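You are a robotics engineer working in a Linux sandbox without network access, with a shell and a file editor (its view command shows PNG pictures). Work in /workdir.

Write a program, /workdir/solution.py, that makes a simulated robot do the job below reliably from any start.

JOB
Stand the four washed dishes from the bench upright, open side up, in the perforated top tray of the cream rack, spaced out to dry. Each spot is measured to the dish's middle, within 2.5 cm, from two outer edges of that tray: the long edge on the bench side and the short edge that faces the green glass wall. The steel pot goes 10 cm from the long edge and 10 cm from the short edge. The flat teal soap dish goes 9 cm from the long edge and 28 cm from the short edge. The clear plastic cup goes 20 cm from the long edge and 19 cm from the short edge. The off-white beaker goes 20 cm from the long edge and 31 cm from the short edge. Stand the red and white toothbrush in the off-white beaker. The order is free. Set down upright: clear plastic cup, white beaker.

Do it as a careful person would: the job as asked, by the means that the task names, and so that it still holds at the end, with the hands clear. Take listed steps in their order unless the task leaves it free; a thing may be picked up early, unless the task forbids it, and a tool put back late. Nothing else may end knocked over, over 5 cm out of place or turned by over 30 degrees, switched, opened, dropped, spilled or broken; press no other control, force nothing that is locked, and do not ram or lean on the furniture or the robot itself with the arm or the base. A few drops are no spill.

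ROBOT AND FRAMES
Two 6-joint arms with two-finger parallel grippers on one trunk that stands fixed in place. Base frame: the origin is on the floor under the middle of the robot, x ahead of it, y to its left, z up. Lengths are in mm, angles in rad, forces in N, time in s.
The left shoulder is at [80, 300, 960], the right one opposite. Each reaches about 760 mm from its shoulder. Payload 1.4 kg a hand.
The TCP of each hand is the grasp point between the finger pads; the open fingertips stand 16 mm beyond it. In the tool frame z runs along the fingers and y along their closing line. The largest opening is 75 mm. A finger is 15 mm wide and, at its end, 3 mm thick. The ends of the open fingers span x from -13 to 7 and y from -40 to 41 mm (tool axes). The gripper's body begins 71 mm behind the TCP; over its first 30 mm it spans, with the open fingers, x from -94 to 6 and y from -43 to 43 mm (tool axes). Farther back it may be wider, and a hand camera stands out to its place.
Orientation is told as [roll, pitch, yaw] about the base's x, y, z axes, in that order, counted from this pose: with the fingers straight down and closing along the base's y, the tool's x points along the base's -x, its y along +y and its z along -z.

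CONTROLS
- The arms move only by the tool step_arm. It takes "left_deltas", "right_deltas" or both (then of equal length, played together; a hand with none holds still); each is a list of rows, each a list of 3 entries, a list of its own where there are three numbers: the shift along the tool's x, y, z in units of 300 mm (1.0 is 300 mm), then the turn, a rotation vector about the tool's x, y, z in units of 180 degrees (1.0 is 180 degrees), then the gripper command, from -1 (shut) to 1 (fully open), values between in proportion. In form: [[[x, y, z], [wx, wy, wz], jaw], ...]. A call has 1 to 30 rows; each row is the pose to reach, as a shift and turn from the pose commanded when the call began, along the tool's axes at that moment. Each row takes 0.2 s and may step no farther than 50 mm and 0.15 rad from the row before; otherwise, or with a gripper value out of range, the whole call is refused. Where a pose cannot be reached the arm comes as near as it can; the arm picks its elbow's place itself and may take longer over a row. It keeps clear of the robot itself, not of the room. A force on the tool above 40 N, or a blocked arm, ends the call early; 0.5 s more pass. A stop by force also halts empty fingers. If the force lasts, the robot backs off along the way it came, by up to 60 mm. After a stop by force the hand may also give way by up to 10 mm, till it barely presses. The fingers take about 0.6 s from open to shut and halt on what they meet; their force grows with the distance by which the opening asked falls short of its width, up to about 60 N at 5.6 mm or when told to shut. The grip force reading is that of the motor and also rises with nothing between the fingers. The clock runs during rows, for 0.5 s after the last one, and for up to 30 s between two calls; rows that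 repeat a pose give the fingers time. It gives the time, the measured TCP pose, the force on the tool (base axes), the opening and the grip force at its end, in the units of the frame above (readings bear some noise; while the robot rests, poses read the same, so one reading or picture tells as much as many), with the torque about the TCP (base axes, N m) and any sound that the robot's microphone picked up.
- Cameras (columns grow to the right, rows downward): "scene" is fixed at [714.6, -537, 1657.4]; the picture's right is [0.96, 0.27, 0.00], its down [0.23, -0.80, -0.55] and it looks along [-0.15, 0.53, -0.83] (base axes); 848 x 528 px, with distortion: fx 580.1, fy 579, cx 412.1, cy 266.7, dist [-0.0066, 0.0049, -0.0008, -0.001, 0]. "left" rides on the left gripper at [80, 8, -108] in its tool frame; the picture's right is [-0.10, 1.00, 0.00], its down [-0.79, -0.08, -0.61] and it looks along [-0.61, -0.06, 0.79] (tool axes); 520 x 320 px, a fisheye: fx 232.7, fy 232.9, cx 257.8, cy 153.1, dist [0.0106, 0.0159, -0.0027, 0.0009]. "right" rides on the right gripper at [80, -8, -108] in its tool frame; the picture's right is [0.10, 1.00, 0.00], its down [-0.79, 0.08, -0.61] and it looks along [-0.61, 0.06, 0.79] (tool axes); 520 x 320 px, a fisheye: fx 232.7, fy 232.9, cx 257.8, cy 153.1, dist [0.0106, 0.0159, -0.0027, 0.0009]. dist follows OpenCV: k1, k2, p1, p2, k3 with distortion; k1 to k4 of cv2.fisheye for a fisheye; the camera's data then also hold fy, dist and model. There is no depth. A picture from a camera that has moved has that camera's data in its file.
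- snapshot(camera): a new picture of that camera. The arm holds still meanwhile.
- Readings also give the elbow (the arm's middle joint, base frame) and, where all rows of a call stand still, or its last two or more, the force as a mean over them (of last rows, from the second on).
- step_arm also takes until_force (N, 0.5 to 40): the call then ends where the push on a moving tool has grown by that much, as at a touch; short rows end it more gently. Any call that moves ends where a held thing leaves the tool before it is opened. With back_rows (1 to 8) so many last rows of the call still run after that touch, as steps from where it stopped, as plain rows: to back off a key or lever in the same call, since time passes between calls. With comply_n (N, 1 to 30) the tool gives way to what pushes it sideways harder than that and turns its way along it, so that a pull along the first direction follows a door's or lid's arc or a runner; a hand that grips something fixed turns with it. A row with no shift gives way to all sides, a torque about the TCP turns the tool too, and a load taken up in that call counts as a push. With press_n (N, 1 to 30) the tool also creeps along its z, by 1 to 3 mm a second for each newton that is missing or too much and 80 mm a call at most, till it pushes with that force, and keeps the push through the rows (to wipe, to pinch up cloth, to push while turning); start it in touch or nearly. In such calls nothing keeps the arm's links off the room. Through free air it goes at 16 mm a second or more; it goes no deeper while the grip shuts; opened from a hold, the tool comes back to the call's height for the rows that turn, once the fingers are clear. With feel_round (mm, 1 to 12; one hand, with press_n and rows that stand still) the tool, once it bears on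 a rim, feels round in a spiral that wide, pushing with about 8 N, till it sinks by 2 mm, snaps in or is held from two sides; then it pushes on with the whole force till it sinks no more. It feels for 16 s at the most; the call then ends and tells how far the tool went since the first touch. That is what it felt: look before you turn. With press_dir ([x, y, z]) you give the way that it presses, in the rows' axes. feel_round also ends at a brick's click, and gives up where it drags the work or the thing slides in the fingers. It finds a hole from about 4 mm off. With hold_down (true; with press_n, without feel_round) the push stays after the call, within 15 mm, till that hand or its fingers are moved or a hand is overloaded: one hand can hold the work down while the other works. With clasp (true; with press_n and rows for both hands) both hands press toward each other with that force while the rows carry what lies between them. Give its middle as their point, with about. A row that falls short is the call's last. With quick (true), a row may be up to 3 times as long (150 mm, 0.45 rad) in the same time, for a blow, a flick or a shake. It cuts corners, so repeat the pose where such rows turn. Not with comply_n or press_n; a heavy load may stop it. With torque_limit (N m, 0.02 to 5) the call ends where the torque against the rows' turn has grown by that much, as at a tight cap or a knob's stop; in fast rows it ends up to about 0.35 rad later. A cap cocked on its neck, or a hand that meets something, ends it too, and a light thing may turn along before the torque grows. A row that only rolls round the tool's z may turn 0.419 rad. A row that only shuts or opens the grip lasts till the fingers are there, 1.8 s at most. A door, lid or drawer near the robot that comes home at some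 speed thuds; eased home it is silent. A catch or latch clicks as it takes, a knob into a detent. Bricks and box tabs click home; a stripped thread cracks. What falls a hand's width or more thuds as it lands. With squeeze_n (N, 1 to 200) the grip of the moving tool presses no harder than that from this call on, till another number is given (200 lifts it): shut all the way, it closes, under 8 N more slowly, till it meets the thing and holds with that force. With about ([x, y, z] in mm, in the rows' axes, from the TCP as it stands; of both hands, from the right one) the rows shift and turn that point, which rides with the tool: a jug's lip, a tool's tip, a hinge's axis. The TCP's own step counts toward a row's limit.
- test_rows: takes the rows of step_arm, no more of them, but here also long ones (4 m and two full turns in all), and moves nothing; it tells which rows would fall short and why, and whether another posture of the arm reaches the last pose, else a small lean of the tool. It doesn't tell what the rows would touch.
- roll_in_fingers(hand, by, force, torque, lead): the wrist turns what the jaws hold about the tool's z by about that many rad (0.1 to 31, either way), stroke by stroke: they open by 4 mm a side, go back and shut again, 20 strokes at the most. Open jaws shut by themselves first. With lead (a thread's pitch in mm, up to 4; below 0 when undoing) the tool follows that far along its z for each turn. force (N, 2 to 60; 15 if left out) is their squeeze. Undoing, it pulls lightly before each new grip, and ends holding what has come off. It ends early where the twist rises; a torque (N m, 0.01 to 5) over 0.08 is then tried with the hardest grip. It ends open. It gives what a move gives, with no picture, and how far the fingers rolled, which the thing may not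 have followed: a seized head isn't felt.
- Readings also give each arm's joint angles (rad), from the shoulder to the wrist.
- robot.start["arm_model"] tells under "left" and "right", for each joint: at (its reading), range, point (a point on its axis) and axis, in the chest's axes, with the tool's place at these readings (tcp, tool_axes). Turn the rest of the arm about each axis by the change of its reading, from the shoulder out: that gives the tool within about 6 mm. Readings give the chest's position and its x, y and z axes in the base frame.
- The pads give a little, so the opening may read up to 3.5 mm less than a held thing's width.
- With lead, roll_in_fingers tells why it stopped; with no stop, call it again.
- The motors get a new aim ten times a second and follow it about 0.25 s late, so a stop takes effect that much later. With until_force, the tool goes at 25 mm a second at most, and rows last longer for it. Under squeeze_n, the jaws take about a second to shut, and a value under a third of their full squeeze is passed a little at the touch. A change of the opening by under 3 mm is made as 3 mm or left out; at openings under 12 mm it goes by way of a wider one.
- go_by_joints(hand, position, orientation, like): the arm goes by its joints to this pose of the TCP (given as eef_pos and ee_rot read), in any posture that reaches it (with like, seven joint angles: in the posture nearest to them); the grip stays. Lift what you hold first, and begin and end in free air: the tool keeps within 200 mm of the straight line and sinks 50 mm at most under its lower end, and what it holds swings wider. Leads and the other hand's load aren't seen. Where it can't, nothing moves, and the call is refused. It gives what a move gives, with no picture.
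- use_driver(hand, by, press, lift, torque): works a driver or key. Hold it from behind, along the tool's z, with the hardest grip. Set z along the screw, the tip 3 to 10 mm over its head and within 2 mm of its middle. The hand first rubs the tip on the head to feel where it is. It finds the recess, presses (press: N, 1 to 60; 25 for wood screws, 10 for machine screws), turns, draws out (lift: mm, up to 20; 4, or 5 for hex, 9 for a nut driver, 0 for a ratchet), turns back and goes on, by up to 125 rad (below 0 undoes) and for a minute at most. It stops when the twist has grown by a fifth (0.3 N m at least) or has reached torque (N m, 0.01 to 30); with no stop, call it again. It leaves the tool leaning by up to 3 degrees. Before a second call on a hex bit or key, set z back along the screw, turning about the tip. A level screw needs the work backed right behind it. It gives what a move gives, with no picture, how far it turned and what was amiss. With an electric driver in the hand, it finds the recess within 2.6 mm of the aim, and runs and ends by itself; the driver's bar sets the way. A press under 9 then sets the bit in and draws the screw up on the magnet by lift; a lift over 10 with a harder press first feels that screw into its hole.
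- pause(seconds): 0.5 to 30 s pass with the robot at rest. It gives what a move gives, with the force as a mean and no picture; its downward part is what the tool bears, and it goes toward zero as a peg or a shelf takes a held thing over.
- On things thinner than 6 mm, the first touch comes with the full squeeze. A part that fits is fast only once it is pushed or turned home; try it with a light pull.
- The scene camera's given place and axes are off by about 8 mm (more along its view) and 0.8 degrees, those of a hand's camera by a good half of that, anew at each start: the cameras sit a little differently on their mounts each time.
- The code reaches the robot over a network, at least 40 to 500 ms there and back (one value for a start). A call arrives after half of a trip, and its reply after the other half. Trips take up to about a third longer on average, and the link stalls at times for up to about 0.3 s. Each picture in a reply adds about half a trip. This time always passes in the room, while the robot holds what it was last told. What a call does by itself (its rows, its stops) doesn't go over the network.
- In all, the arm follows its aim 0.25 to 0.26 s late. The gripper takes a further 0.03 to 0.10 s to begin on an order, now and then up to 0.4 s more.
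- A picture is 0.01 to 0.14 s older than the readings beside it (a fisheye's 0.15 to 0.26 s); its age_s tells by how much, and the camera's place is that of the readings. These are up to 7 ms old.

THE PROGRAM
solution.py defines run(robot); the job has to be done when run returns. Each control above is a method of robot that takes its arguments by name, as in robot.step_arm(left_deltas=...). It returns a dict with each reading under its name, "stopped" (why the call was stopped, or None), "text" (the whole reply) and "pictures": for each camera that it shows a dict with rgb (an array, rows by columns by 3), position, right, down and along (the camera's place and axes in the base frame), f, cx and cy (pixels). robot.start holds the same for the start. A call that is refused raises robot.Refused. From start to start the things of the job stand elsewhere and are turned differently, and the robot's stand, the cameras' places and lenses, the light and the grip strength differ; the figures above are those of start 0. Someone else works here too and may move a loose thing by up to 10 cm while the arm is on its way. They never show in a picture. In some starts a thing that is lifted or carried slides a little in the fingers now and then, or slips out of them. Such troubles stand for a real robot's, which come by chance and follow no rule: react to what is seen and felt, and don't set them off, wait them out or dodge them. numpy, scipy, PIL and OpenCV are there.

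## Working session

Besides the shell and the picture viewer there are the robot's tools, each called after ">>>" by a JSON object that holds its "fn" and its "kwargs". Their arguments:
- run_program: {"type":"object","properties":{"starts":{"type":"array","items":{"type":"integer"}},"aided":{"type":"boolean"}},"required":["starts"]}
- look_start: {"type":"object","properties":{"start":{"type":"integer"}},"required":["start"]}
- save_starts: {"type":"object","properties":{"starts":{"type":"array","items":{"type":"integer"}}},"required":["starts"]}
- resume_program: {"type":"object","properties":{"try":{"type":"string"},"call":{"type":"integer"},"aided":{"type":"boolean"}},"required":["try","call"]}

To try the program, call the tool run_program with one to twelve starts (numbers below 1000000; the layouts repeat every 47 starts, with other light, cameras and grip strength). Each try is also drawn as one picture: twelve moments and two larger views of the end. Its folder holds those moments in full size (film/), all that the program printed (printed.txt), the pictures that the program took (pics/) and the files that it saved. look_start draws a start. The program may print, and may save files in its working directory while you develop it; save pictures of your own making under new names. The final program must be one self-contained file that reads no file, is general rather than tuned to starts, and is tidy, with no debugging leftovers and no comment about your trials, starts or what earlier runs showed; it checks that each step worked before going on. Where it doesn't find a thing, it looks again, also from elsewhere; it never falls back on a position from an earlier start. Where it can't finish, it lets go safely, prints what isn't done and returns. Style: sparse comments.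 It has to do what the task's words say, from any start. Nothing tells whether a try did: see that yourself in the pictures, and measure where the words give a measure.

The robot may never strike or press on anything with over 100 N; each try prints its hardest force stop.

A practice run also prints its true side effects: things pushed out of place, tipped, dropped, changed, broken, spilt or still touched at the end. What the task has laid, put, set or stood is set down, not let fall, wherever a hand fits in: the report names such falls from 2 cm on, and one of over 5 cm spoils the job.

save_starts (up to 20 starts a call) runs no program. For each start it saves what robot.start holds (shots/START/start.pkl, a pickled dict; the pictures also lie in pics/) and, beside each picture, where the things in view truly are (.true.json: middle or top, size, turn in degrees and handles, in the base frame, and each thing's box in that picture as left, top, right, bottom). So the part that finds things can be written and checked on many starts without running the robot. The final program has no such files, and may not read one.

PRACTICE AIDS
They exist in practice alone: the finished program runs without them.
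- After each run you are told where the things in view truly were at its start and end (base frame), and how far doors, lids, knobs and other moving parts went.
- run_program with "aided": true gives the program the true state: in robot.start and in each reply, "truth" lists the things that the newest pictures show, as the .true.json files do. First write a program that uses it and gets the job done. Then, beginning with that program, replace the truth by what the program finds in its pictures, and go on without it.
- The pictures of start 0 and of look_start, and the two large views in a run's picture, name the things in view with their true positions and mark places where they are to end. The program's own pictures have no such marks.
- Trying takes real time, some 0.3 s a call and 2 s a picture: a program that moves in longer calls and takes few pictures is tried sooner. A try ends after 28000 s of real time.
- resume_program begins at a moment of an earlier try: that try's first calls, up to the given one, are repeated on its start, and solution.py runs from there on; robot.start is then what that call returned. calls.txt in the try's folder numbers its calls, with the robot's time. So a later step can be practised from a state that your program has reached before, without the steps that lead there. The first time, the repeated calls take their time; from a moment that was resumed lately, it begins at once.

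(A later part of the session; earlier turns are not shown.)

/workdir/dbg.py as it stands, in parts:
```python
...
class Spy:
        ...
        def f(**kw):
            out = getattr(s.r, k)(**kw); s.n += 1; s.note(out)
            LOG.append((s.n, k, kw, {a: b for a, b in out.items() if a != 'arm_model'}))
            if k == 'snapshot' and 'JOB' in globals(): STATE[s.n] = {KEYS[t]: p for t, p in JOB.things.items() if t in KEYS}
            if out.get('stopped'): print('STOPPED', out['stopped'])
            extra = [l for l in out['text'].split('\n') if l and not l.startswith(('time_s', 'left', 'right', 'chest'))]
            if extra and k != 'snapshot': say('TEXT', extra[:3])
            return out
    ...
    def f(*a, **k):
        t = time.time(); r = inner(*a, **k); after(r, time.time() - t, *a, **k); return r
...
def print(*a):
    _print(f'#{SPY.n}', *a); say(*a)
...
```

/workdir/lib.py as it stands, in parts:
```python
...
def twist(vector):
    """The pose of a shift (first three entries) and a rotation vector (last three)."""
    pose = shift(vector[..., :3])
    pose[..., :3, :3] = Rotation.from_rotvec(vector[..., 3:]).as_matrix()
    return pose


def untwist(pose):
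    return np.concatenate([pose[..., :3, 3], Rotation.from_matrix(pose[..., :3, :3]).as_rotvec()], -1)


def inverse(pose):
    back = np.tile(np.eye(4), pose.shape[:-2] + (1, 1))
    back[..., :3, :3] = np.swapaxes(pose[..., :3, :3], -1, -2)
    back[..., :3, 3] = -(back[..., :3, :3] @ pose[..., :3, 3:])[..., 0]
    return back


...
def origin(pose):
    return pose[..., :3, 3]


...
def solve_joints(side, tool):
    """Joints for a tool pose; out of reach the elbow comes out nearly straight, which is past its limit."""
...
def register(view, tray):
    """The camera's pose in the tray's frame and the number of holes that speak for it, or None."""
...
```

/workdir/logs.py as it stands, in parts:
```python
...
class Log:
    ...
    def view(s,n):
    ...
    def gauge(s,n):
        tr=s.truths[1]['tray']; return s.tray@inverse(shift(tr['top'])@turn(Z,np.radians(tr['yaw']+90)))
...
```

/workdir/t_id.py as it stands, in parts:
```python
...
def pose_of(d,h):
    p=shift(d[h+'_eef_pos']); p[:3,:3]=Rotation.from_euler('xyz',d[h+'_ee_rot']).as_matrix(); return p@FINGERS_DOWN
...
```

```bash
cd /workdir && cat t_b2.py t_b3.py
```

```text
from logs import *
I=pickle.load(open('brushviews.pkl','rb'))
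AX=BRUSH.axis_z
def parts(d=None):
    d={**dict(x0=-87.5,x1=-57.5,t=2.25,w=5.5,c=1.0,b0=-85,b1=-60,by=12,bw=4.75,r=5,a0=-3,a1=32),**(d or {})}
    c=d['c']
    slab=np.vstack([grid([d['x0'],d['x1']],[-d['t']+c,d['t']],[-d['w']+c,d['w']-c]),grid([d['x0']+c,d['x1']-c],[-d['t']+c,d['t']],[-d['w'],d['w']]),grid([d['x0']+c,d['x1']-c],[-d['t']],[-d['w']+c,d['w']-c])])
    br=grid([d['b0'],d['b1']],[d['by']],[-d['bw'],d['bw']])
    a=np.arange(12)*np.pi/6
    band=np.array([(x,d['r']*np.cos(t),d['r']*np.sin(t)) for x in (d['a0'],d['a1']) for t in a])
    return [np.vstack([slab,br])+[0,0,AX],band+[0,0,AX]]
PARTS=parts()
def redness(v):
    s=cv2.GaussianBlur(v.channels,(0,0),0.7); s=s-np.median(s,(0,1))*np.float32([1,1,1])
    m=np.minimum(-s[...,2],s[...,1])
    return ramp(m/np.maximum(cv2.dilate(m,np.ones((5,5),np.uint8)),0.16),0.25,0.65).astype(np.float32)
def prep(v):
    v.red=red=redness(v)
    w=np.dstack([red-(1-red)*np.where(v.clear,1,HID),np.maximum(red,v.clear)]).astype(np.float32)
    v.sums=np.cumsum(w,1)-w/2
    return v
HID=0.0
def region(v,trials,P=None):
    out=[]
    for pts in P or PARTS:
        px=v.project(apply(trials[0],pts)).astype(np.float32)
        hull=pts[cv2.convexHull(px,returnPoints=False)[:,0]]
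        ring=(hull[:,None]+(np.roll(hull,-1,0)-hull)[:,None]*np.arange(4)[:,None]/4).reshape(-1,3)
        p=v.project(apply(trials,ring)); nx=np.roll(p,-1,1); dv=(nx-p)[...,1]; mid=(p+nx)/2
        area=(mid[...,0]*dv).sum(1)
        mid=np.clip(mid,0,np.array(v.clear.shape[::-1])-1)
        s=(v.sample(v.sums,mid)*dv[...,None]).sum(1)
        out.append((s[:,0],s[:,1],area))
    return out
def views(it):
    h=View(it['hand']); h.pose=it['hpose']; h.clear=it['hclear']
    s=View(it['scene']); s.pose=it['spose']; s.clear=it['sclear']
    return prep(h),prep(s)
def rfit(vs,pose,spread,pivot,wts=(1,1),firm=0.25,P=None,n=500,power=.5):
    spread=np.asarray(spread,float); free=np.flatnonzero(spread); inner=inverse(pivot)@pose
    def poses(s):
        c=np.zeros((len(s),6)); c[:,free]=s*spread[free]; return pivot@twist(c)@inner
    rnd=np.random.default_rng(0); S=np.vstack([np.zeros(len(free)),rnd.normal(size=(n*len(free),len(free)))])
    for step in range(5+2*len(free)):
        T=poses(S); m=-firm*(S**2).sum(1)
        for v,w in zip(vs,wts):
            if w:
                for a,s,ar in region(v,T,P): m=m+w*a/abs(ar[0])**power/4
        E=S[np.argsort(-m)[:10*len(free)]]
        a,b,c=E[(rnd.random((3,70*len(free)))**2*len(E)).astype(int)]
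        S=np.vstack([E,a+.5*(b-c)*rnd.random((len(a),1))+.2*.7**step*rnd.normal(size=a.shape)])
    f=poses(S[:1])
    return f[0],m.max(),[[(round(float(a[0]/ar[0]),2),round(float(s[0]/ar[0]),2)) for a,s,ar in region(v,f,P)] for v in vs]
def draw(v,rgb,p,half=(60,80),sc=3,P=None,at=-45):
    im=cv2.resize(rgb[...,::-1],None,fx=sc,fy=sc,interpolation=cv2.INTER_CUBIC)
    for pts in P or PARTS:
        px=(v.project(apply(p,pts))+.5)*sc-.5
        cv2.polylines(im,[cv2.convexHull(px.round().astype(np.int32))],True,(0,255,0),1)
    u=(v.project(apply(p,np.array([[87.5,0,AX]])))[0]+.5)*sc-.5; cv2.circle(im,tuple(u.round().astype(int).tolist()),3,(255,0,0),1)
    c=v.project(apply(p,np.array([[at,0,AX]])))[0]
    return cv2.getRectSubPix(im,(2*half[0]*sc,2*half[1]*sc),tuple((c*sc).tolist()))
def flip(p): return p@shift(0,0,AX)@turn(X,np.pi)@shift(0,0,-AX)
def err(it,p):
    e=apply(p,np.array([[0,3.5,AX]]))[0]-it['centre']
    t=it['truth']['tilt']; mine=np.degrees(np.arccos(-p[2,0]))
    return e,mine-t
if __name__=='__main__':
    ims=[];lab=[]
    for it in I[2::7][:18]:
        h,s=views(it)
        im=cv2.resize((h.red*255).astype(np.uint8),None,fx=.5,fy=.5); im2=cv2.resize((s.red*255).astype(np.uint8),(260,160))
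        ims+= [cv2.resize(it['hand']['rgb'][...,::-1],None,fx=.5,fy=.5),cv2.cvtColor(im,8),cv2.cvtColor(im2,8)]; lab+=[it['run'][9:],'','']
    cv2.imwrite('v/a.png',sheet(ims,6,labels=lab))
from t_b2 import *
import t_b2,sys
np.set_printoptions(precision=1,suppress=True,linewidth=200)
def held_items():
    nominal=None
    for it in I:
        if not it['held']: nominal=None; continue
        if nominal is None: nominal=inverse(it['tool'])@it['guess']
        yield it,nominal
def centred(nom,it):
    """nominal with the pads' centre on the brush: on the head it sits 5 mm aside"""
    return nom@shift(0,-4.9*(it['gap']>11.5),0)
def infit(it,nom,vs,wts,P=None,spread=(7,1.0,4,0.1,0.15,0.012)):
    best=None
    for n in (nom,flip(nom)):
        p=it['tool']@centred(n,it)
        g=origin(inverse(p)@it['tool']@shift(0,0,12))
        r=rfit(vs,p,spread,p@shift(g[0],0,AX),wts,P=P)
        if best is None or r[1]>best[1]: best=r+(p,)
    return best
if __name__=='__main__':
    ims=[];lab=[];E=[]
    for it,nom in held_items():
        vs=views(it); row=[]
        old=max(it['found'],key=lambda f:f[3])[0]
        for wts in ((1,0),(1,1)):
            p,m,q,p0=infit(it,nom,vs,wts); e,t=err(it,p); row+=[*e,t]
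        eo,to=err(it,old); E.append(row+[*eo,to])
        print(it['run'][9:],it['n'],f"gap {it['gap']:.0f}",np.array(row[:4]),np.array(row[4:]),'old',eo,round(to),q,'mv',untwist(inverse(p0)@p)*[1,1,1,57,57,57])
        ims.append(np.hstack([draw(vs[0],it['hand']['rgb'],p,(45,75),2),draw(vs[1],it['scene']['rgb'],p,(45,75),2,at=0)])); lab.append(f"{it['run'][9:]}#{it['n']}")
    E=np.array(E); print('mean',E.mean(0),'\nrms',np.sqrt((E**2).mean(0)),'\nmax',abs(E).max(0))
    cv2.imwrite('v/a.png',sheet(ims[:25],5,labels=lab[:25])); cv2.imwrite('v/b.png',sheet(ims[-25:],5,labels=lab[-25:]))
```

```bash
cd /workdir && cat runs/024_start1052/dbg.txt | head -34; cat t_far.py; cat t_s3.py; cat t_sights.py
```

```text
#35 CAL 85s [377.7 -50.5 820. ] -0.0 {'name': 'top rack tray', 'top': [390.0, -50.0, 820.0], 'size': [320.0, 210.0], 'yaw': -90.0} [(array([-1.1,  1.3, -0.3,  3.6,  3. ,  3.5]), array([-1.2,  1.2,  1.1]), array([ 0.4,  0.4, -5.2])), (array([-0.2,  0. , -0.1,  3. , -0.2, -1.1]), array([0.5, 1.7, 1.4]), array([-0.3,  2.6,  6.3]))]
#35 candidates 79
#37 left [ -56.1   26.5   71.    55.5   11.1 -102.5] (np.float64(225.2), array([-1.3, -1. ,  0.6]))
#39 left [ -56.    32.2   59.5   61.    11.3 -102.5] (np.float64(229.4), array([ 0.2, -1. ,  1.4]))
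#41 left [ -56.    36.5   50.6   65.7   11.2 -102.4] (np.float64(230.6), array([-0.2, -1. ,  2.9]))
#43 left [ -56.    41.    41.8   70.5   11.1 -102.4] (np.float64(239.4), array([-0.1, -0.2,  3.9]))
#45 left [ -55.8   44.7   34.5   74.1   11.2 -102.3] (np.float64(237.2), array([ 2.1, -1.1,  3.2]))
#47 left [ -55.6   47.8   28.    77.5   11.2 -102.2] (np.float64(240.2), array([ 6.2, -2.3,  2.6]))
#49 left [ -56.1   50.1   24.5   79.2   11.2 -102.5] (np.float64(228.4), array([ 8.5, -3. ,  0.8]))
#51 left [-25.6  32.1  69.5  58.1 -32.8  86. ] (np.float64(212.8), array([ 2.3,  0.8, -1. ]))
#53 left [-25.3  37.2  58.4  63.2 -33.   86.1] (np.float64(201.8), array([ 1.7,  1. , -2.4]))
#55 left [-25.2  42.6  49.2  68.5 -33.1  86.1] (np.float64(209.4), array([ 2.9,  1.3, -1.5]))
#57 left [-25.1  47.5  39.3  73.2 -33.4  86. ] (np.float64(188.0), array([ 6.9,  0.2, -4.1]))
#59 left [-25.2  51.   31.9  76.8 -33.3  86. ] (np.float64(192.8), array([ 9.3, -1.3, -1.6]))
#61 left [-25.1  54.5  24.9  80.4 -33.2  86. ] (np.float64(197.0), array([12.4, -1.3, -1. ]))
#63 left [-25.4  56.   21.8  81.8 -33.2  86. ] (np.float64(196.4), array([12.5, -1.4, -0.9]))
#65 left [-73.2  37.9  69.1  57.2  29.6  63.7] (np.float64(203.8), array([-1.4,  3.6,  2.8]))
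#67 left [-73.2  42.1  59.4  61.   30.7  63.8] (np.float64(206.0), array([-1.4,  1.5,  1.4]))
#69 left [-73.1  47.2  49.4  66.6  30.1  63.8] (np.float64(206.4), array([-0.5,  3.2,  5. ]))
#71 left [-73.1  51.8  40.3  71.1  30.1  63.8] (np.float64(198.4), array([-1.2,  1.4,  4.4]))
#73 left [-73.1  55.6  32.9  74.7  30.1  63.8] (np.float64(199.2), array([-0.9,  1.6,  4.2]))
#75 left [-73.   57.4  29.1  76.6  30.1  63.8] (np.float64(196.4), array([-0.8,  1.4,  3.8]))
#77 left [-73.1  60.1  23.9  79.1  30.1  63.8] (np.float64(205.0), array([0.2, 1.3, 4.6]))
#79 left [-26.9  29.7  70.1  58.1 -28.8 -51.1] (np.float64(180.0), array([-0.6,  1.6, -2. ]))
#81 left [-26.9  35.   58.8  63.4 -28.9 -51.2] (np.float64(167.6), array([ 0.4,  1.5, -3. ]))
#83 left [-26.6  39.7  49.6  68.  -28.9 -51.1] (np.float64(148.4), array([ 3.2,  0.9, -0.4]))
#85 left [-26.6  43.8  41.5  72.  -28.8 -51. ] (np.float64(139.4), array([ 5. , -0.2, -0.2]))
#87 left [-26.5  47.2  34.6  75.5 -28.9 -50.7] (np.float64(132.0), array([ 6.5, -1.3, -1.9]))
#89 left [-26.6  49.9  29.3  78.  -28.8 -50.7] (np.float64(129.4), array([ 8.9, -1.3, -1.1]))
#91 left [-26.8  51.   27.1  79.1 -28.8 -51.2] (np.float64(138.6), array([11.6, -1.8, -1.5]))
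#92 candidates 0
#92 Traceback (most recent call last):
  File "solution.py", line 1530, in run
    _run(SPY)
from logs import *
import os
np.set_printoptions(precision=1,suppress=True,linewidth=200)
R=[]
for run in sorted(os.listdir('runs')):
    if not os.path.exists(f'runs/{run}/log.pkl') or int(run[:3])<13 or 16<=int(run[:3])<=22: continue
    g=Log(run); last=None
    for f in g.fits():
        n=f[0]
        if n==last or f[1]=='toothbrush' or g.cam(n+1)!='scene' or f[4][1]<0.3: continue
        last=n; th=KEY[f[1]]; name=g.cam(n); side=1 if name=='left' else -1
        if not upright(f[4][0]): continue
        e=apply(f[4][0],th.anchor[None])[0]-g.centre(n+1,f[1]); r=g.reads[n]
        j=np.array(r[name+'_joint angles']); q=solve_joints(side,pose_of(r,name)); er=g.L['errors'][int(side<0)]
        rad=np.array([np.cos(q[0]),np.sin(q[0]),0])
        R.append((run[9:],n,f[1],len(f[2]),side,q,j,er,e@rad,e@np.cross([0,0,1],rad),e[2],r[name+'_wrist_force'],origin(pose_of(r,name))))
pickle.dump(R,open('far.pkl','wb'))
R.sort(key=lambda r:-abs(r[8]))
for r in R[:45]: print(r[0],r[1],r[2],r[3],r[4],np.degrees(r[5]),'offs',np.degrees(r[7][:6]),'err',np.array(r[8:11]),'F',r[11])
print(len(R))
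print('straight ones')
R.sort(key=lambda r:r[5][2])
for r in R[:40]: print(r[0],r[1],r[2],r[3],r[4],np.degrees(r[5]),'offs',np.degrees(r[7][:6]),'err',np.array(r[8:11]))
from logs import *
np.set_printoptions(precision=1,suppress=True,linewidth=200)
S=pickle.load(open('sights.pkl','rb')); F=pickle.load(open('far.pkl','rb'))
for run,name in (('023_start2360','right'),('023_start2654','right'),('014_start1052','left')):
    s=S[run]; i=int(name=='right'); side=1-2*i; e=s['errors'][i]; G=inverse(s['gauge'])
    print(run,name,np.degrees(e[:6]),e[6:9]*1000,e[9:12],np.degrees(e[12:]),'gauge',untwist(s['gauge'])*[1,1,1,57,57,57])
    for n,q,seen,votes,gap in s['sights'][name][:9]:
        true=G@s['tray']@seen@inverse(s['mounts'][i]@twist(e[9:])); read=forward(side,q)
        print('  ',n,np.degrees(q),'true-read',origin(true)-origin(read),np.degrees(Rotation.from_matrix(true[:3,:3]@read[:3,:3].T).as_rotvec()),'at',origin(read))
    for r in F:
        if r[0]==run[9:] and r[4]==side and r[12][0]>520:
            q=r[5]; est=G@forward(side,q+joint_errors(side,q,e)); rad=np.array([np.cos(q[0]),np.sin(q[0]),0]); err=r[8]*rad+r[9]*np.cross([0,0,1],rad)+[0,0,r[10]]
            print('  far',r[1],r[2],np.degrees(q),'model-read',origin(est)-r[12],'true-read',origin(est)-err-r[12],'at',r[12])
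from logs import *
import os
np.set_printoptions(precision=1,suppress=True,linewidth=200)
S={}
for run in sorted(os.listdir('runs')):
    if not os.path.exists(f'runs/{run}/log.pkl') or int(run[:3])<13 or 16<=int(run[:3])<=22: continue
    g=Log(run); out={'left':[],'right':[]}
    for n,(k,kw,r) in g.calls.items():
        if k!='snapshot' or kw['camera']=='scene': continue
        name=kw['camera']; i=int(name=='right'); v=g.view(n)
        f=register(v,g.tray)
        if f:
            q=solve_joints(1-2*i,View(r['pictures'][name]).pose@inverse(g.L['mounts'][i]))
            out[name].append((n,q,f[0],f[1],g.reads[n][name+'_finger_gap']))
    pads={}
    for i,name in enumerate(('left','right')):
        class R: start=g.L['start']
        pads[name]=Arm(R,name,1-2*i).pads_in_view
    S[run]=dict(sights=out,tray=g.tray,errors=g.L['errors'],mounts=g.L['mounts'],pads=pads,gauge=g.gauge(1))
    print(run,len(out['left']),len(out['right']),flush=True)
pickle.dump(S,open('sights.pkl','wb'))
```

```bash
cd /workdir && cat > t_s6.py <<'E'
from logs import *
np.set_printoptions(precision=1,suppress=True,linewidth=220)
for run in ('024_start1052','024_start2360'):
    g=Log(run); e=g.L['errors'][0]; m=g.L['mounts'][0]; G=inverse(g.gauge(1))
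    print(run,np.degrees(e[:6]),untwist(G)*[1,1,1,57,57,57])
    for n,(k,kw,r) in g.calls.items():
        if k!='snapshot' or kw['camera']!='left': continue
        v=g.view(n); f=register(v,g.tray)
        if not f: continue
        rd=g.reads[n]; j=np.array(rd['left_joint angles']); j=np.r_[j[0],j[1],j[3],j[4],j[5]-np.pi/2,j[6]]
        q=solve_joints(1,pose_of(rd,'left'))
        true=G@g.tray@f[0]@inverse(m@twist(e[9:])); read=pose_of(rd,'left')
        qt=solve_joints(1,true)
        print(n,np.degrees(q),'rep-ik',np.degrees(j-q),'true-ik',np.degrees(qt-q),'dpos',origin(true)-origin(read),'drot',np.degrees(Rotation.from_matrix(true[:3,:3]@read[:3,:3].T).as_rotvec()),'at',origin(read).round())
E
python3 t_s6.py
```

```text
024_start1052 [-1.1  1.3 -0.3  3.6  3.   3.5] [12.3  0.2 -0.   0.   0.   0. ]
6 [-47.   10.7  83.3  53.7  -5.6 -15.7] rep-ik [94.   0.1 -0.1  0.1 -0.  31.4] true-ik [ 0.3  2.8 -2.4  4.3  2.7  4.6] dpos [  5.7  13.  -12.3] drot [ 6.3 -0.5 -2.3] at [ 318.  -18. 1038.]
8 [-24.4  -8.8 136.4   1.8 -42.8 -74.5] rep-ik [ 48.8  -0.    0.1  -0.    0.1 149. ] true-ik [-0.2  4.2 -2.6  3.7  2.5  4.8] dpos [  8.1   0.7 -22.1] drot [ 4.8  0.1 -0.7] at [ 303.   32. 1004.]
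10 [-66.4  -8.8 127.5   8.8  31.9  56.2] rep-ik [ 132.8   -0.     0.     0.     0.1 -112.4] true-ik [ 1.6  2.3 -0.7  2.2  0.7  5.7] dpos [10.9  9.  -9.4] drot [ 7.9 -1.  -0.9] at [ 315.   14. 1017.]
12 [-21.1  42.8  45.9  72.1 -41.8 -62.2] rep-ik [ 42.3  -0.1   0.1  -0.1   0.  124.5] true-ik [-0.8  4.3 -6.9  6.8  3.1  3.7] dpos [ -3.6   1.4 -13.9] drot [ 4.2  0.3 -2.6] at [ 457.   -4. 1050.]
14 [-44.2  39.6  52.4  70.5  -9.7  90.3] rep-ik [  88.4   -0.     0.1   -0.    -0.1 -180.6] true-ik [ 0.2  5.6 -8.6  8.   2.9  4.2] dpos [ 5.8  8.2 -8.2] drot [ 5.8  0.4 -3.1] at [436. -44. 981.]
16 [-51.6  -5.5 119.7  21.2  13.4 -85.4] rep-ik [103.1  -0.    0.1  -0.    0.  170.7] true-ik [ 0.8  2.8 -1.4  3.   1.7  5.4] dpos [  5.6  11.6 -20.2] drot [ 7.5 -0.1 -1.9] at [313. -26. 999.]
18 [-61.2  34.4  62.2  72.6  28.3 -46.2] rep-ik [122.4  -0.    0.   -0.1   0.1  92.4] true-ik [ 0.7  2.9 -3.5  4.2  2.7  4.9] dpos [ 9.  14.5 -2.1] drot [ 6.9  0.1 -3.1] at [314. -55. 972.]
37 [ -56.    26.4   71.1   55.5   11.1 -102.4] rep-ik [111.9  -0.1   0.1  -0.1   0.  204.8] true-ik [ 0.4  2.5 -2.4  4.1  2.5  4.9] dpos [  3.7  13.5 -16. ] drot [ 6.8 -0.6 -2.9] at [ 336. -127. 1010.]
39 [ -55.8   31.9   59.9   60.9   11.2 -102.4] rep-ik [111.7  -0.    0.    0.    0.  204.8] true-ik [ 0.1  2.4 -2.4  4.   2.9  4.7] dpos [  2.3  12.8 -16.1] drot [ 6.8 -0.9 -2.8] at [ 348. -142. 1023.]
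41 [ -55.9   36.2   51.2   65.5   11.2 -102.4] rep-ik [111.8   0.1  -0.    0.    0.  204.8] true-ik [ 0.2  2.7 -2.6  4.1  2.8  4.7] dpos [  2.8  12.8 -17.5] drot [ 6.8 -0.9 -2.8] at [ 354. -151. 1031.]
43 [ -55.9   40.7   42.5   70.2   11.2 -102.4] rep-ik [111.8   0.   -0.1   0.   -0.  204.6] true-ik [ 0.1  3.1 -3.7  4.6  3.   4.6] dpos [  2.7  12.6 -17. ] drot [ 6.8 -0.9 -2.8] at [ 358. -158. 1034.]
45 [ -55.7   44.4   35.1   73.9   11.1 -102.3] rep-ik [111.4  -0.1   0.   -0.1  -0.  204.5] true-ik [-0.1  2.9 -3.5  4.7  3.   4.6] dpos [  0.4  13.1 -17.3] drot [ 6.9 -0.9 -2.9] at [ 363. -162. 1038.]
47 [ -55.5   47.2   29.    77.    11.2 -102.1] rep-ik [111.   -0.1   0.2  -0.1  -0.  204.2] true-ik [-0.4  1.7 -1.4  4.1  3.   4.2] dpos [ -4.   14.  -16.5] drot [ 6.8 -0.7 -2.9] at [ 367. -164. 1041.]
49 [ -56.    49.5   25.6   78.7   11.2 -102.4] rep-ik [112.    0.    0.1  -0.1   0.  204.8] true-ik [-0.6  0.3  0.9  2.9  2.9  4.1] dpos [ -6.1  14.2 -15.1] drot [ 6.6 -0.8 -3. ] at [ 364. -169. 1036.]
51 [-25.6  31.3  70.7  57.6 -32.8  85.9] rep-ik [  51.2    0.    -0.     0.     0.  -171.8] true-ik [-0.5  4.6 -6.6  6.9  2.9  3.5] dpos [  2.3   3.8 -11. ] drot [ 4.7  1.2 -2.4] at [478.  40. 970.]
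53 [-25.4  36.2  59.9  62.5 -33.   86. ] rep-ik [  50.8    0.1   -0.1    0.    -0.  -172. ] true-ik [-0.5  4.9 -7.6  7.2  2.9  3.9] dpos [ 2.7  3.  -9.8] drot [ 4.5  0.6 -2.7] at [498.  33. 984.]
55 [-25.3  41.4  51.4  67.4 -33.1  86. ] rep-ik [  50.6    0.1   -0.3    0.1   -0.1 -172. ] true-ik [-0.6  5.3 -8.6  7.7  3.   3.8] dpos [ 1.5  3.1 -9.8] drot [ 4.5  0.5 -2.8] at [507.  29. 982.]
57 [-25.1  46.1  41.8  71.9 -33.4  85.9] rep-ik [  50.2    0.1   -0.2    0.2   -0.1 -171.9] true-ik [ -0.8   5.9 -10.6   9.6   3.2   4. ] dpos [-3.3  4.1 -8.7] drot [ 4.9  0.7 -3. ] at [518.  25. 989.]
59 [-25.3  49.   35.6  74.9 -33.3  85.8] rep-ik [  50.5    0.1   -0.3    0.2    0.1 -171.7] true-ik [ -0.6   6.3 -11.5  10.1   2.8   3.8] dpos [-5.2  5.3 -9.7] drot [ 4.6  1.  -2.8] at [523.  21. 993.]
61 [-25.1  51.7  30.2  77.7 -33.2  85.8] rep-ik [  50.2    0.3   -0.6    0.4   -0.1 -171.8] true-ik [-0.8  5.3 -9.7  9.3  2.7  3.8] dpos [ -9.    5.2 -10.1] drot [ 4.5  1.1 -3. ] at [527.  21. 994.]
63 [-25.4  53.2  27.2  79.3 -33.3  86.1] rep-ik [  50.8   -0.3    0.5   -0.2    0.1 -172.1] true-ik [-0.8  3.8 -6.6  7.8  2.8  3.6] dpos [ -9.7   5.1 -10.1] drot [ 4.6  1.2 -2.9] at [527.  18. 995.]
65 [-73.4  37.4  70.2  56.7  29.7  63.5] rep-ik [ 146.8    0.1   -0.1    0.    -0.  -127. ] true-ik [ 0.7  3.2 -3.7  4.6  2.5  5.1] dpos [11.4  5.2 -2.1] drot [ 7.4 -1.4 -3. ] at [ 305. -114.  956.]
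67 [-73.5  41.6  60.4  60.5  30.9  63.5] rep-ik [ 147.    -0.    -0.    -0.    -0.1 -127.1] true-ik [ 0.8  2.8 -3.4  4.5  2.7  5.2] dpos [12.4  7.4 -0.9] drot [ 7.4 -1.7 -2.7] at [ 312. -134.  972.]
69 [-73.3  46.7  50.6  66.1  30.3  63.5] rep-ik [ 146.5   -0.1    0.1   -0.1   -0.  -127. ] true-ik [ 0.5  3.5 -4.1  4.7  3.   5.1] dpos [10.9  6.3 -4.1] drot [ 7.7 -1.8 -2.9] at [ 317. -145.  975.]
71 [-73.3  50.8  42.5  70.   30.2  63.5] rep-ik [ 146.6    0.    -0.     0.     0.  -127. ] true-ik [ 0.7  3.9 -5.3  5.6  2.7  5. ] dpos [11.2  7.6 -3. ] drot [ 7.5 -1.6 -2.8] at [ 320. -155.  977.]
73 [-73.3  54.2  35.7  73.2  30.2  63.6] rep-ik [ 146.6    0.2   -0.4    0.3    0.  -127.1] true-ik [ 0.6  5.1 -7.7  6.9  2.8  4.9] dpos [10.9  7.8 -3.3] drot [ 7.7 -1.6 -2.7] at [ 322. -162.  980.]
75 [-73.3  56.3  31.4  75.5  30.2  63.5] rep-ik [ 146.5   -0.2    0.3   -0.2   -0.  -127. ] true-ik [ 0.6  5.5 -8.8  7.5  2.8  5. ] dpos [10.6  8.4 -3. ] drot [ 7.6 -1.6 -2.8] at [ 323. -164.  981.]
77 [-73.3  57.8  28.7  76.6  30.2  63.6] rep-ik [ 146.6    0.4   -0.8    0.5    0.  -127.2] true-ik [ 0.5  5.3 -8.2  7.2  3.1  4.8] dpos [10.3  8.4 -3.5] drot [ 7.8 -1.8 -2.7] at [ 323. -167.  980.]
79 [-26.8  29.6  70.1  58.1 -28.8 -51. ] rep-ik [ 53.6   0.   -0.    0.1   0.  102. ] true-ik [-0.5  4.1 -5.6  6.2  2.9  4. ] dpos [  0.2   5.1 -13.6] drot [ 4.8  0.7 -2.9] at [ 414.   -3. 1009.]
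81 [-26.8  34.8  58.8  63.3 -28.9 -51.1] rep-ik [ 53.6   0.1  -0.    0.1  -0.1 102.3] true-ik [-0.5  4.2 -6.3  6.3  2.8  4. ] dpos [  0.2   4.6 -12. ] drot [ 4.5  0.2 -2.8] at [ 433.  -12. 1024.]
83 [-26.6  39.5  49.9  67.9 -28.9 -51. ] rep-ik [ 53.1  -0.1  -0.    0.    0.  102. ] true-ik [-0.7  3.8 -5.7  5.9  3.   3.9] dpos [ -2.5   4.6 -13.7] drot [ 4.6  0.2 -2.8] at [ 445.  -16. 1028.]
85 [-26.5  43.8  41.3  72.1 -28.9 -51. ] rep-ik [ 53.1   0.   -0.1   0.1   0.1 101.8] true-ik [-0.6  3.5 -5.2  5.9  2.8  3.9] dpos [ -5.3   5.9 -14.5] drot [ 4.5  0.5 -2.9] at [ 454.  -20. 1033.]
87 [-26.4  47.5  34.   75.9 -28.9 -50.6] rep-ik [ 52.8  -0.1   0.3  -0.3  -0.  101.1] true-ik [-0.6  4.  -6.5  7.1  2.5  3.7] dpos [ -7.9   6.5 -13.8] drot [ 4.4  1.1 -2.8] at [ 459.  -21. 1036.]
89 [-26.5  49.9  29.3  78.  -28.9 -50.6] rep-ik [ 53.    0.   -0.2   0.2   0.1 101.3] true-ik [-0.8  3.5 -5.6  7.   2.7  3.7] dpos [-10.7   6.7 -14.3] drot [ 4.7  1.2 -2.9] at [ 462.  -23. 1037.]
91 [-26.8  51.1  26.8  79.3 -28.8 -51.2] rep-ik [ 53.6  -0.    0.1  -0.   -0.  102.4] true-ik [-0.9  1.2 -1.5  4.8  2.8  3.8] dpos [-12.6   7.3 -13.6] drot [ 4.7  0.8 -3. ] at [ 462.  -26. 1038.]
024_start2360 [-4.4  0.5 -1.6 -2.6  3.4 -0.2] [ 3.3 -2.1 -0.   0.   0.   3. ]
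6 [-47.2  10.6  83.   53.7  -6.3 -14.8] rep-ik [94.4 -0.1  0.2 -0.1  0.1 29.7] true-ik [-3.1 -1.4  1.5 -3.3  4.7 -1.4] dpos [ -3.  -11.    5.3] drot [-0.3 -4.4  0.8] at [ 317.  -21. 1040.]
8 [-24.5  -7.6 136.7   7.7 -43.1 -71.4] rep-ik [ 49.1  -0.    0.1  -0.    0.1 142.8] true-ik [-2.7 -3.2  2.1 -3.4  4.6 -1.4] dpos [-3.7 -6.4  3.7] drot [ 0.7 -4.2  1.3] at [289.  37. 983.]
10 [-43.1  39.6  52.4  77.4  -9.8  94.1] rep-ik [  86.2   -0.1    0.1   -0.1    0.1 -188.1] true-ik [-2.2 -1.5  2.  -3.5  3.6 -1.5] dpos [ -0.5 -10.7   6.3] drot [ 0.3 -4.3  0. ] at [423. -19. 975.]
12 [-40.  -14.8 121.5  34.5 -18.7  66.6] rep-ik [  80.     0.     0.    -0.     0.2 -133.2] true-ik [-3.4 -1.9  0.6 -2.2  4.8 -1.6] dpos [-2.1 -6.9 11.1] drot [-0.  -4.   0.9] at [ 314.   68. 1001.]
14 [-23.2  38.   51.4  79.1 -31.7 -38.4] rep-ik [46.4  0.  -0.1  0.1  0.1 76.8] true-ik [-2.1 -3.1  4.1 -5.   3.8 -1.4] dpos [-1.3 -8.4 -1.5] drot [ 1.7 -4.4 -0.1] at [ 415.   28. 1027.]
16 [-50.8  -3.9 119.7  27.4  12.3 -82.7] rep-ik [101.6   0.1  -0.1   0.   -0.  165.5] true-ik [-3.3 -0.9 -0.  -1.3  4.7 -1.6] dpos [-3.6 -9.8 10.1] drot [-0.4 -3.8  0.8] at [302.  -8. 971.]
18 [-60.2  35.2  62.8  78.6  27.9 -43.1] rep-ik [120.5  -0.1   0.    0.    0.1  86.2] true-ik [-2.5  0.3 -0.7 -1.4  3.1 -2. ] dpos [ -3.4 -15.1   2.9] drot [-1.  -4.  -0.5] at [305. -26. 964.]
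37 [-53.   32.9  70.9  57.4  19.8 -29.6] rep-ik [106.   -0.1   0.1  -0.1  -0.   59.2] true-ik [-2.5 -0.6  0.7 -2.4  3.8 -1.4] dpos [ -3.6 -13.2   5.2] drot [-0.5 -4.2 -0.1] at [363. -43. 944.]
39 [-53.   38.7  59.7  63.2  20.1 -29.7] rep-ik [106.   -0.    0.1  -0.    0.   59.3] true-ik [-2.6 -0.8  1.1 -2.7  3.7 -1.3] dpos [ -4.5 -13.9   4.9] drot [-0.5 -4.2 -0.2] at [375. -57. 952.]
41 [-52.9  43.   51.   67.4  20.1 -29.6] rep-ik [105.8  -0.1   0.1  -0.1   0.   59.3] true-ik [-2.5 -0.8  1.2 -2.7  3.6 -1.3] dpos [ -4.9 -14.2   5. ] drot [-0.6 -4.1 -0.2] at [384. -67. 959.]
43 [-53.   47.7  42.2  71.5  20.1 -29.7] rep-ik [106.   -0.1   0.2  -0.2  -0.   59.4] true-ik [-2.4 -1.   1.6 -3.   3.5 -1.2] dpos [ -4.7 -13.9   5. ] drot [-0.6 -4.  -0.2] at [390. -77. 960.]
45 [-53.2  52.1  33.5  76.4  20.6 -30.4] rep-ik [106.4  -0.    0.1  -0.1  -0.   60.8] true-ik [-2.2 -1.   1.7 -3.   3.4 -1.1] dpos [ -3.5 -13.4   5.1] drot [-0.5 -4.  -0.1] at [393. -82. 963.]
47 [-53.1  54.9  27.9  79.   20.7 -30.3] rep-ik [106.3  -0.1   0.2  -0.2  -0.1  60.7] true-ik [-2.4 -1.6  2.8 -3.6  3.6 -1.3] dpos [ -4.2 -14.    4.7] drot [-0.6 -4.1 -0. ] at [396. -85. 965.]
49 [-53.1  58.2  21.3  82.4  20.6 -30.2] rep-ik [106.2  -0.1  -0.   -0.   -0.   60.4] true-ik [-2.3 -1.8  3.3 -3.9  3.5 -1.1] dpos [ -4.1 -14.4   4.9] drot [-0.6 -4.  -0.2] at [398. -87. 966.]
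51 [-61.5  35.1  70.5  57.5  31.  -14.1] rep-ik [123.   -0.    0.    0.   -0.   28.1] true-ik [-2.4  0.3 -0.4 -1.5  3.4 -1.5] dpos [ -5.2 -13.8   4.8] drot [-0.9 -3.7 -0.1] at [341. -57. 944.]
53 [-61.4  39.4  60.1  62.6  31.  -14. ] rep-ik [122.8  -0.1   0.2  -0.2  -0.   27.9] true-ik [-2.4  0.2 -0.6 -1.4  3.4 -1.4] dpos [ -6.4 -14.4   6. ] drot [-1.  -3.7 -0.2] at [351. -73. 958.]
55 [-61.6  44.1  52.   66.6  31.1 -14. ] rep-ik [123.2   0.1  -0.    0.    0.   28. ] true-ik [-2.3  0.6 -1.1 -1.2  3.5 -1.6] dpos [ -5.6 -14.4   5.4] drot [-0.9 -3.7  0. ] at [356. -85. 958.]
57 [-61.7  47.9  43.5  70.8  31.1 -14. ] rep-ik [123.4   0.1  -0.2   0.2   0.   28.1] true-ik [-2.2  0.5 -1.  -1.2  3.4 -1.4] dpos [ -5.5 -13.9   5.3] drot [-0.9 -3.7  0. ] at [360. -94. 966.]
59 [-61.7  51.5  36.6  74.2  31.2 -14.1] rep-ik [123.4   0.2  -0.3   0.2  -0.1  28.1] true-ik [-2.2  0.8 -1.8 -0.8  3.2 -1.3] dpos [ -5.6 -14.3   6.3] drot [-1.  -3.5 -0.1] at [ 363. -100.  968.]
61 [-61.7  54.4  30.9  76.9  31.1 -14. ] rep-ik [123.4   0.4  -0.7   0.4   0.   28.1] true-ik [-2.2  0.9 -1.8 -0.8  3.3 -1.4] dpos [ -5.6 -14.1   5.5] drot [-1.  -3.6  0. ] at [ 365. -105.  969.]
63 [-61.7  55.6  28.5  78.   31.1 -14. ] rep-ik [123.4   0.1  -0.2   0.2   0.1  28.1] true-ik [-2.1  0.4 -0.9 -1.4  3.3 -1.4] dpos [ -5.7 -13.6   5.2] drot [-1.  -3.7  0. ] at [ 366. -106.  970.]
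65 [-52.9  33.4  70.7  57.2  20.6 -29.6] rep-ik [105.8   0.1  -0.2  -0.    0.1  59.2] true-ik [-2.7 -0.4  0.6 -2.3  3.8 -1.4] dpos [ -4.5 -14.1   4.6] drot [-0.3 -4.1 -0.2] at [366. -42. 942.]
67 [-52.9  38.8  59.5  63.3  19.6 -29.8] rep-ik [105.7  -0.1   0.1  -0.1   0.1  59.6] true-ik [-2.6 -0.7  0.9 -2.6  3.7 -1.3] dpos [ -4.6 -14.2   5. ] drot [-0.5 -4.1 -0.2] at [375. -58. 952.]
69 [-53.1  42.9  51.3  67.2  20.3 -30. ] rep-ik [106.2   0.1  -0.1   0.   -0.   60.1] true-ik [-2.4 -0.7  0.9 -2.5  3.7 -1.4] dpos [ -3.7 -13.4   4.9] drot [-0.5 -4.1  0. ] at [383. -68. 958.]
71 [-53.2  47.5  42.5  71.5  20.3 -30.2] rep-ik [106.3  -0.    0.   -0.1  -0.1  60.3] true-ik [-2.3 -0.9  1.4 -2.8  3.5 -1.1] dpos [ -3.7 -13.4   4.8] drot [-0.5 -4.  -0.1] at [389. -77. 961.]
73 [-53.1  50.8  35.8  75.1  20.5 -30. ] rep-ik [106.2   0.2  -0.5   0.3   0.1  60.1] true-ik [-2.3 -0.4  0.5 -2.3  3.4 -1.3] dpos [ -3.6 -13.9   5. ] drot [-0.5 -3.9  0. ] at [392. -81. 964.]
75 [-53.1  54.1  28.9  78.8  20.3 -30.2] rep-ik [106.3   0.2  -0.3   0.2   0.1  60.2] true-ik [-2.3 -1.4  2.6 -3.5  3.7 -1.2] dpos [ -3.9 -13.7   4.7] drot [-0.5 -4.1 -0.1] at [394. -84. 966.]
77 [-53.1  55.9  25.6  80.3  20.3 -30.1] rep-ik [106.2   0.3  -0.4   0.3   0.1  60.2] true-ik [-2.3 -1.1  1.9 -3.1  3.6 -1.2] dpos [ -3.7 -14.1   4.6] drot [-0.5 -4.  -0.1] at [396. -86. 966.]
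79 [-53.   34.1  69.5  58.4  20.3 -29.9] rep-ik [106.  -0.  -0.   0.   0.  60.] true-ik [-2.6 -0.4  0.5 -2.1  3.7 -1.4] dpos [ -4.2 -13.7   4.6] drot [-0.3 -4.  -0.2] at [365. -43. 941.]
81 [-53.1  39.2  58.9  63.2  20.1 -29.7] rep-ik [106.2   0.   -0.   -0.    0.   59.4] true-ik [-2.5 -0.7  1.  -2.6  3.6 -1.2] dpos [ -4.2 -13.7   5.2] drot [-0.6 -4.1 -0.2] at [376. -60. 952.]
83 [-53.3  43.4  50.5  67.5  20.2 -29.8] rep-ik [106.5  -0.1  -0.1   0.   -0.   59.6] true-ik [-2.4 -0.6  0.8 -2.4  3.6 -1.2] dpos [ -3.7 -13.6   5.2] drot [-0.5 -4.  -0.1] at [382. -70. 957.]
85 [-53.   47.9  41.1  72.4  20.2 -29.7] rep-ik [106.   -0.   -0.    0.   -0.   59.5] true-ik [-2.5 -1.   1.5 -2.9  3.4 -1.2] dpos [ -5.2 -14.4   5.3] drot [-0.6 -4.  -0.2] at [390. -77. 964.]
87 [-53.1  51.9  33.4  76.3  20.4 -30.3] rep-ik [106.2   0.   -0.1   0.    0.1  60.6] true-ik [-2.4 -1.2  2.  -3.2  3.5 -1.1] dpos [ -4.9 -14.4   4.8] drot [-0.5 -4.  -0.3] at [394. -82. 966.]
89 [-53.1  53.5  30.1  77.9  20.4 -30.2] rep-ik [106.2  -0.2   0.5  -0.3   0.   60.2] true-ik [-2.5 -1.6  3.  -3.8  3.6 -1.2] dpos [ -5.1 -14.6   4.5] drot [-0.6 -4.1 -0.2] at [395. -84. 967.]
91 [-53.1  55.6  26.1  79.7  20.4 -30.1] rep-ik [106.1  -0.1   0.2  -0.2   0.   60.3] true-ik [-2.4 -1.3  2.3 -3.3  3.5 -1.2] dpos [ -4.6 -14.6   4.6] drot [-0.5 -3.9 -0.2] at [397. -86. 967.]
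```

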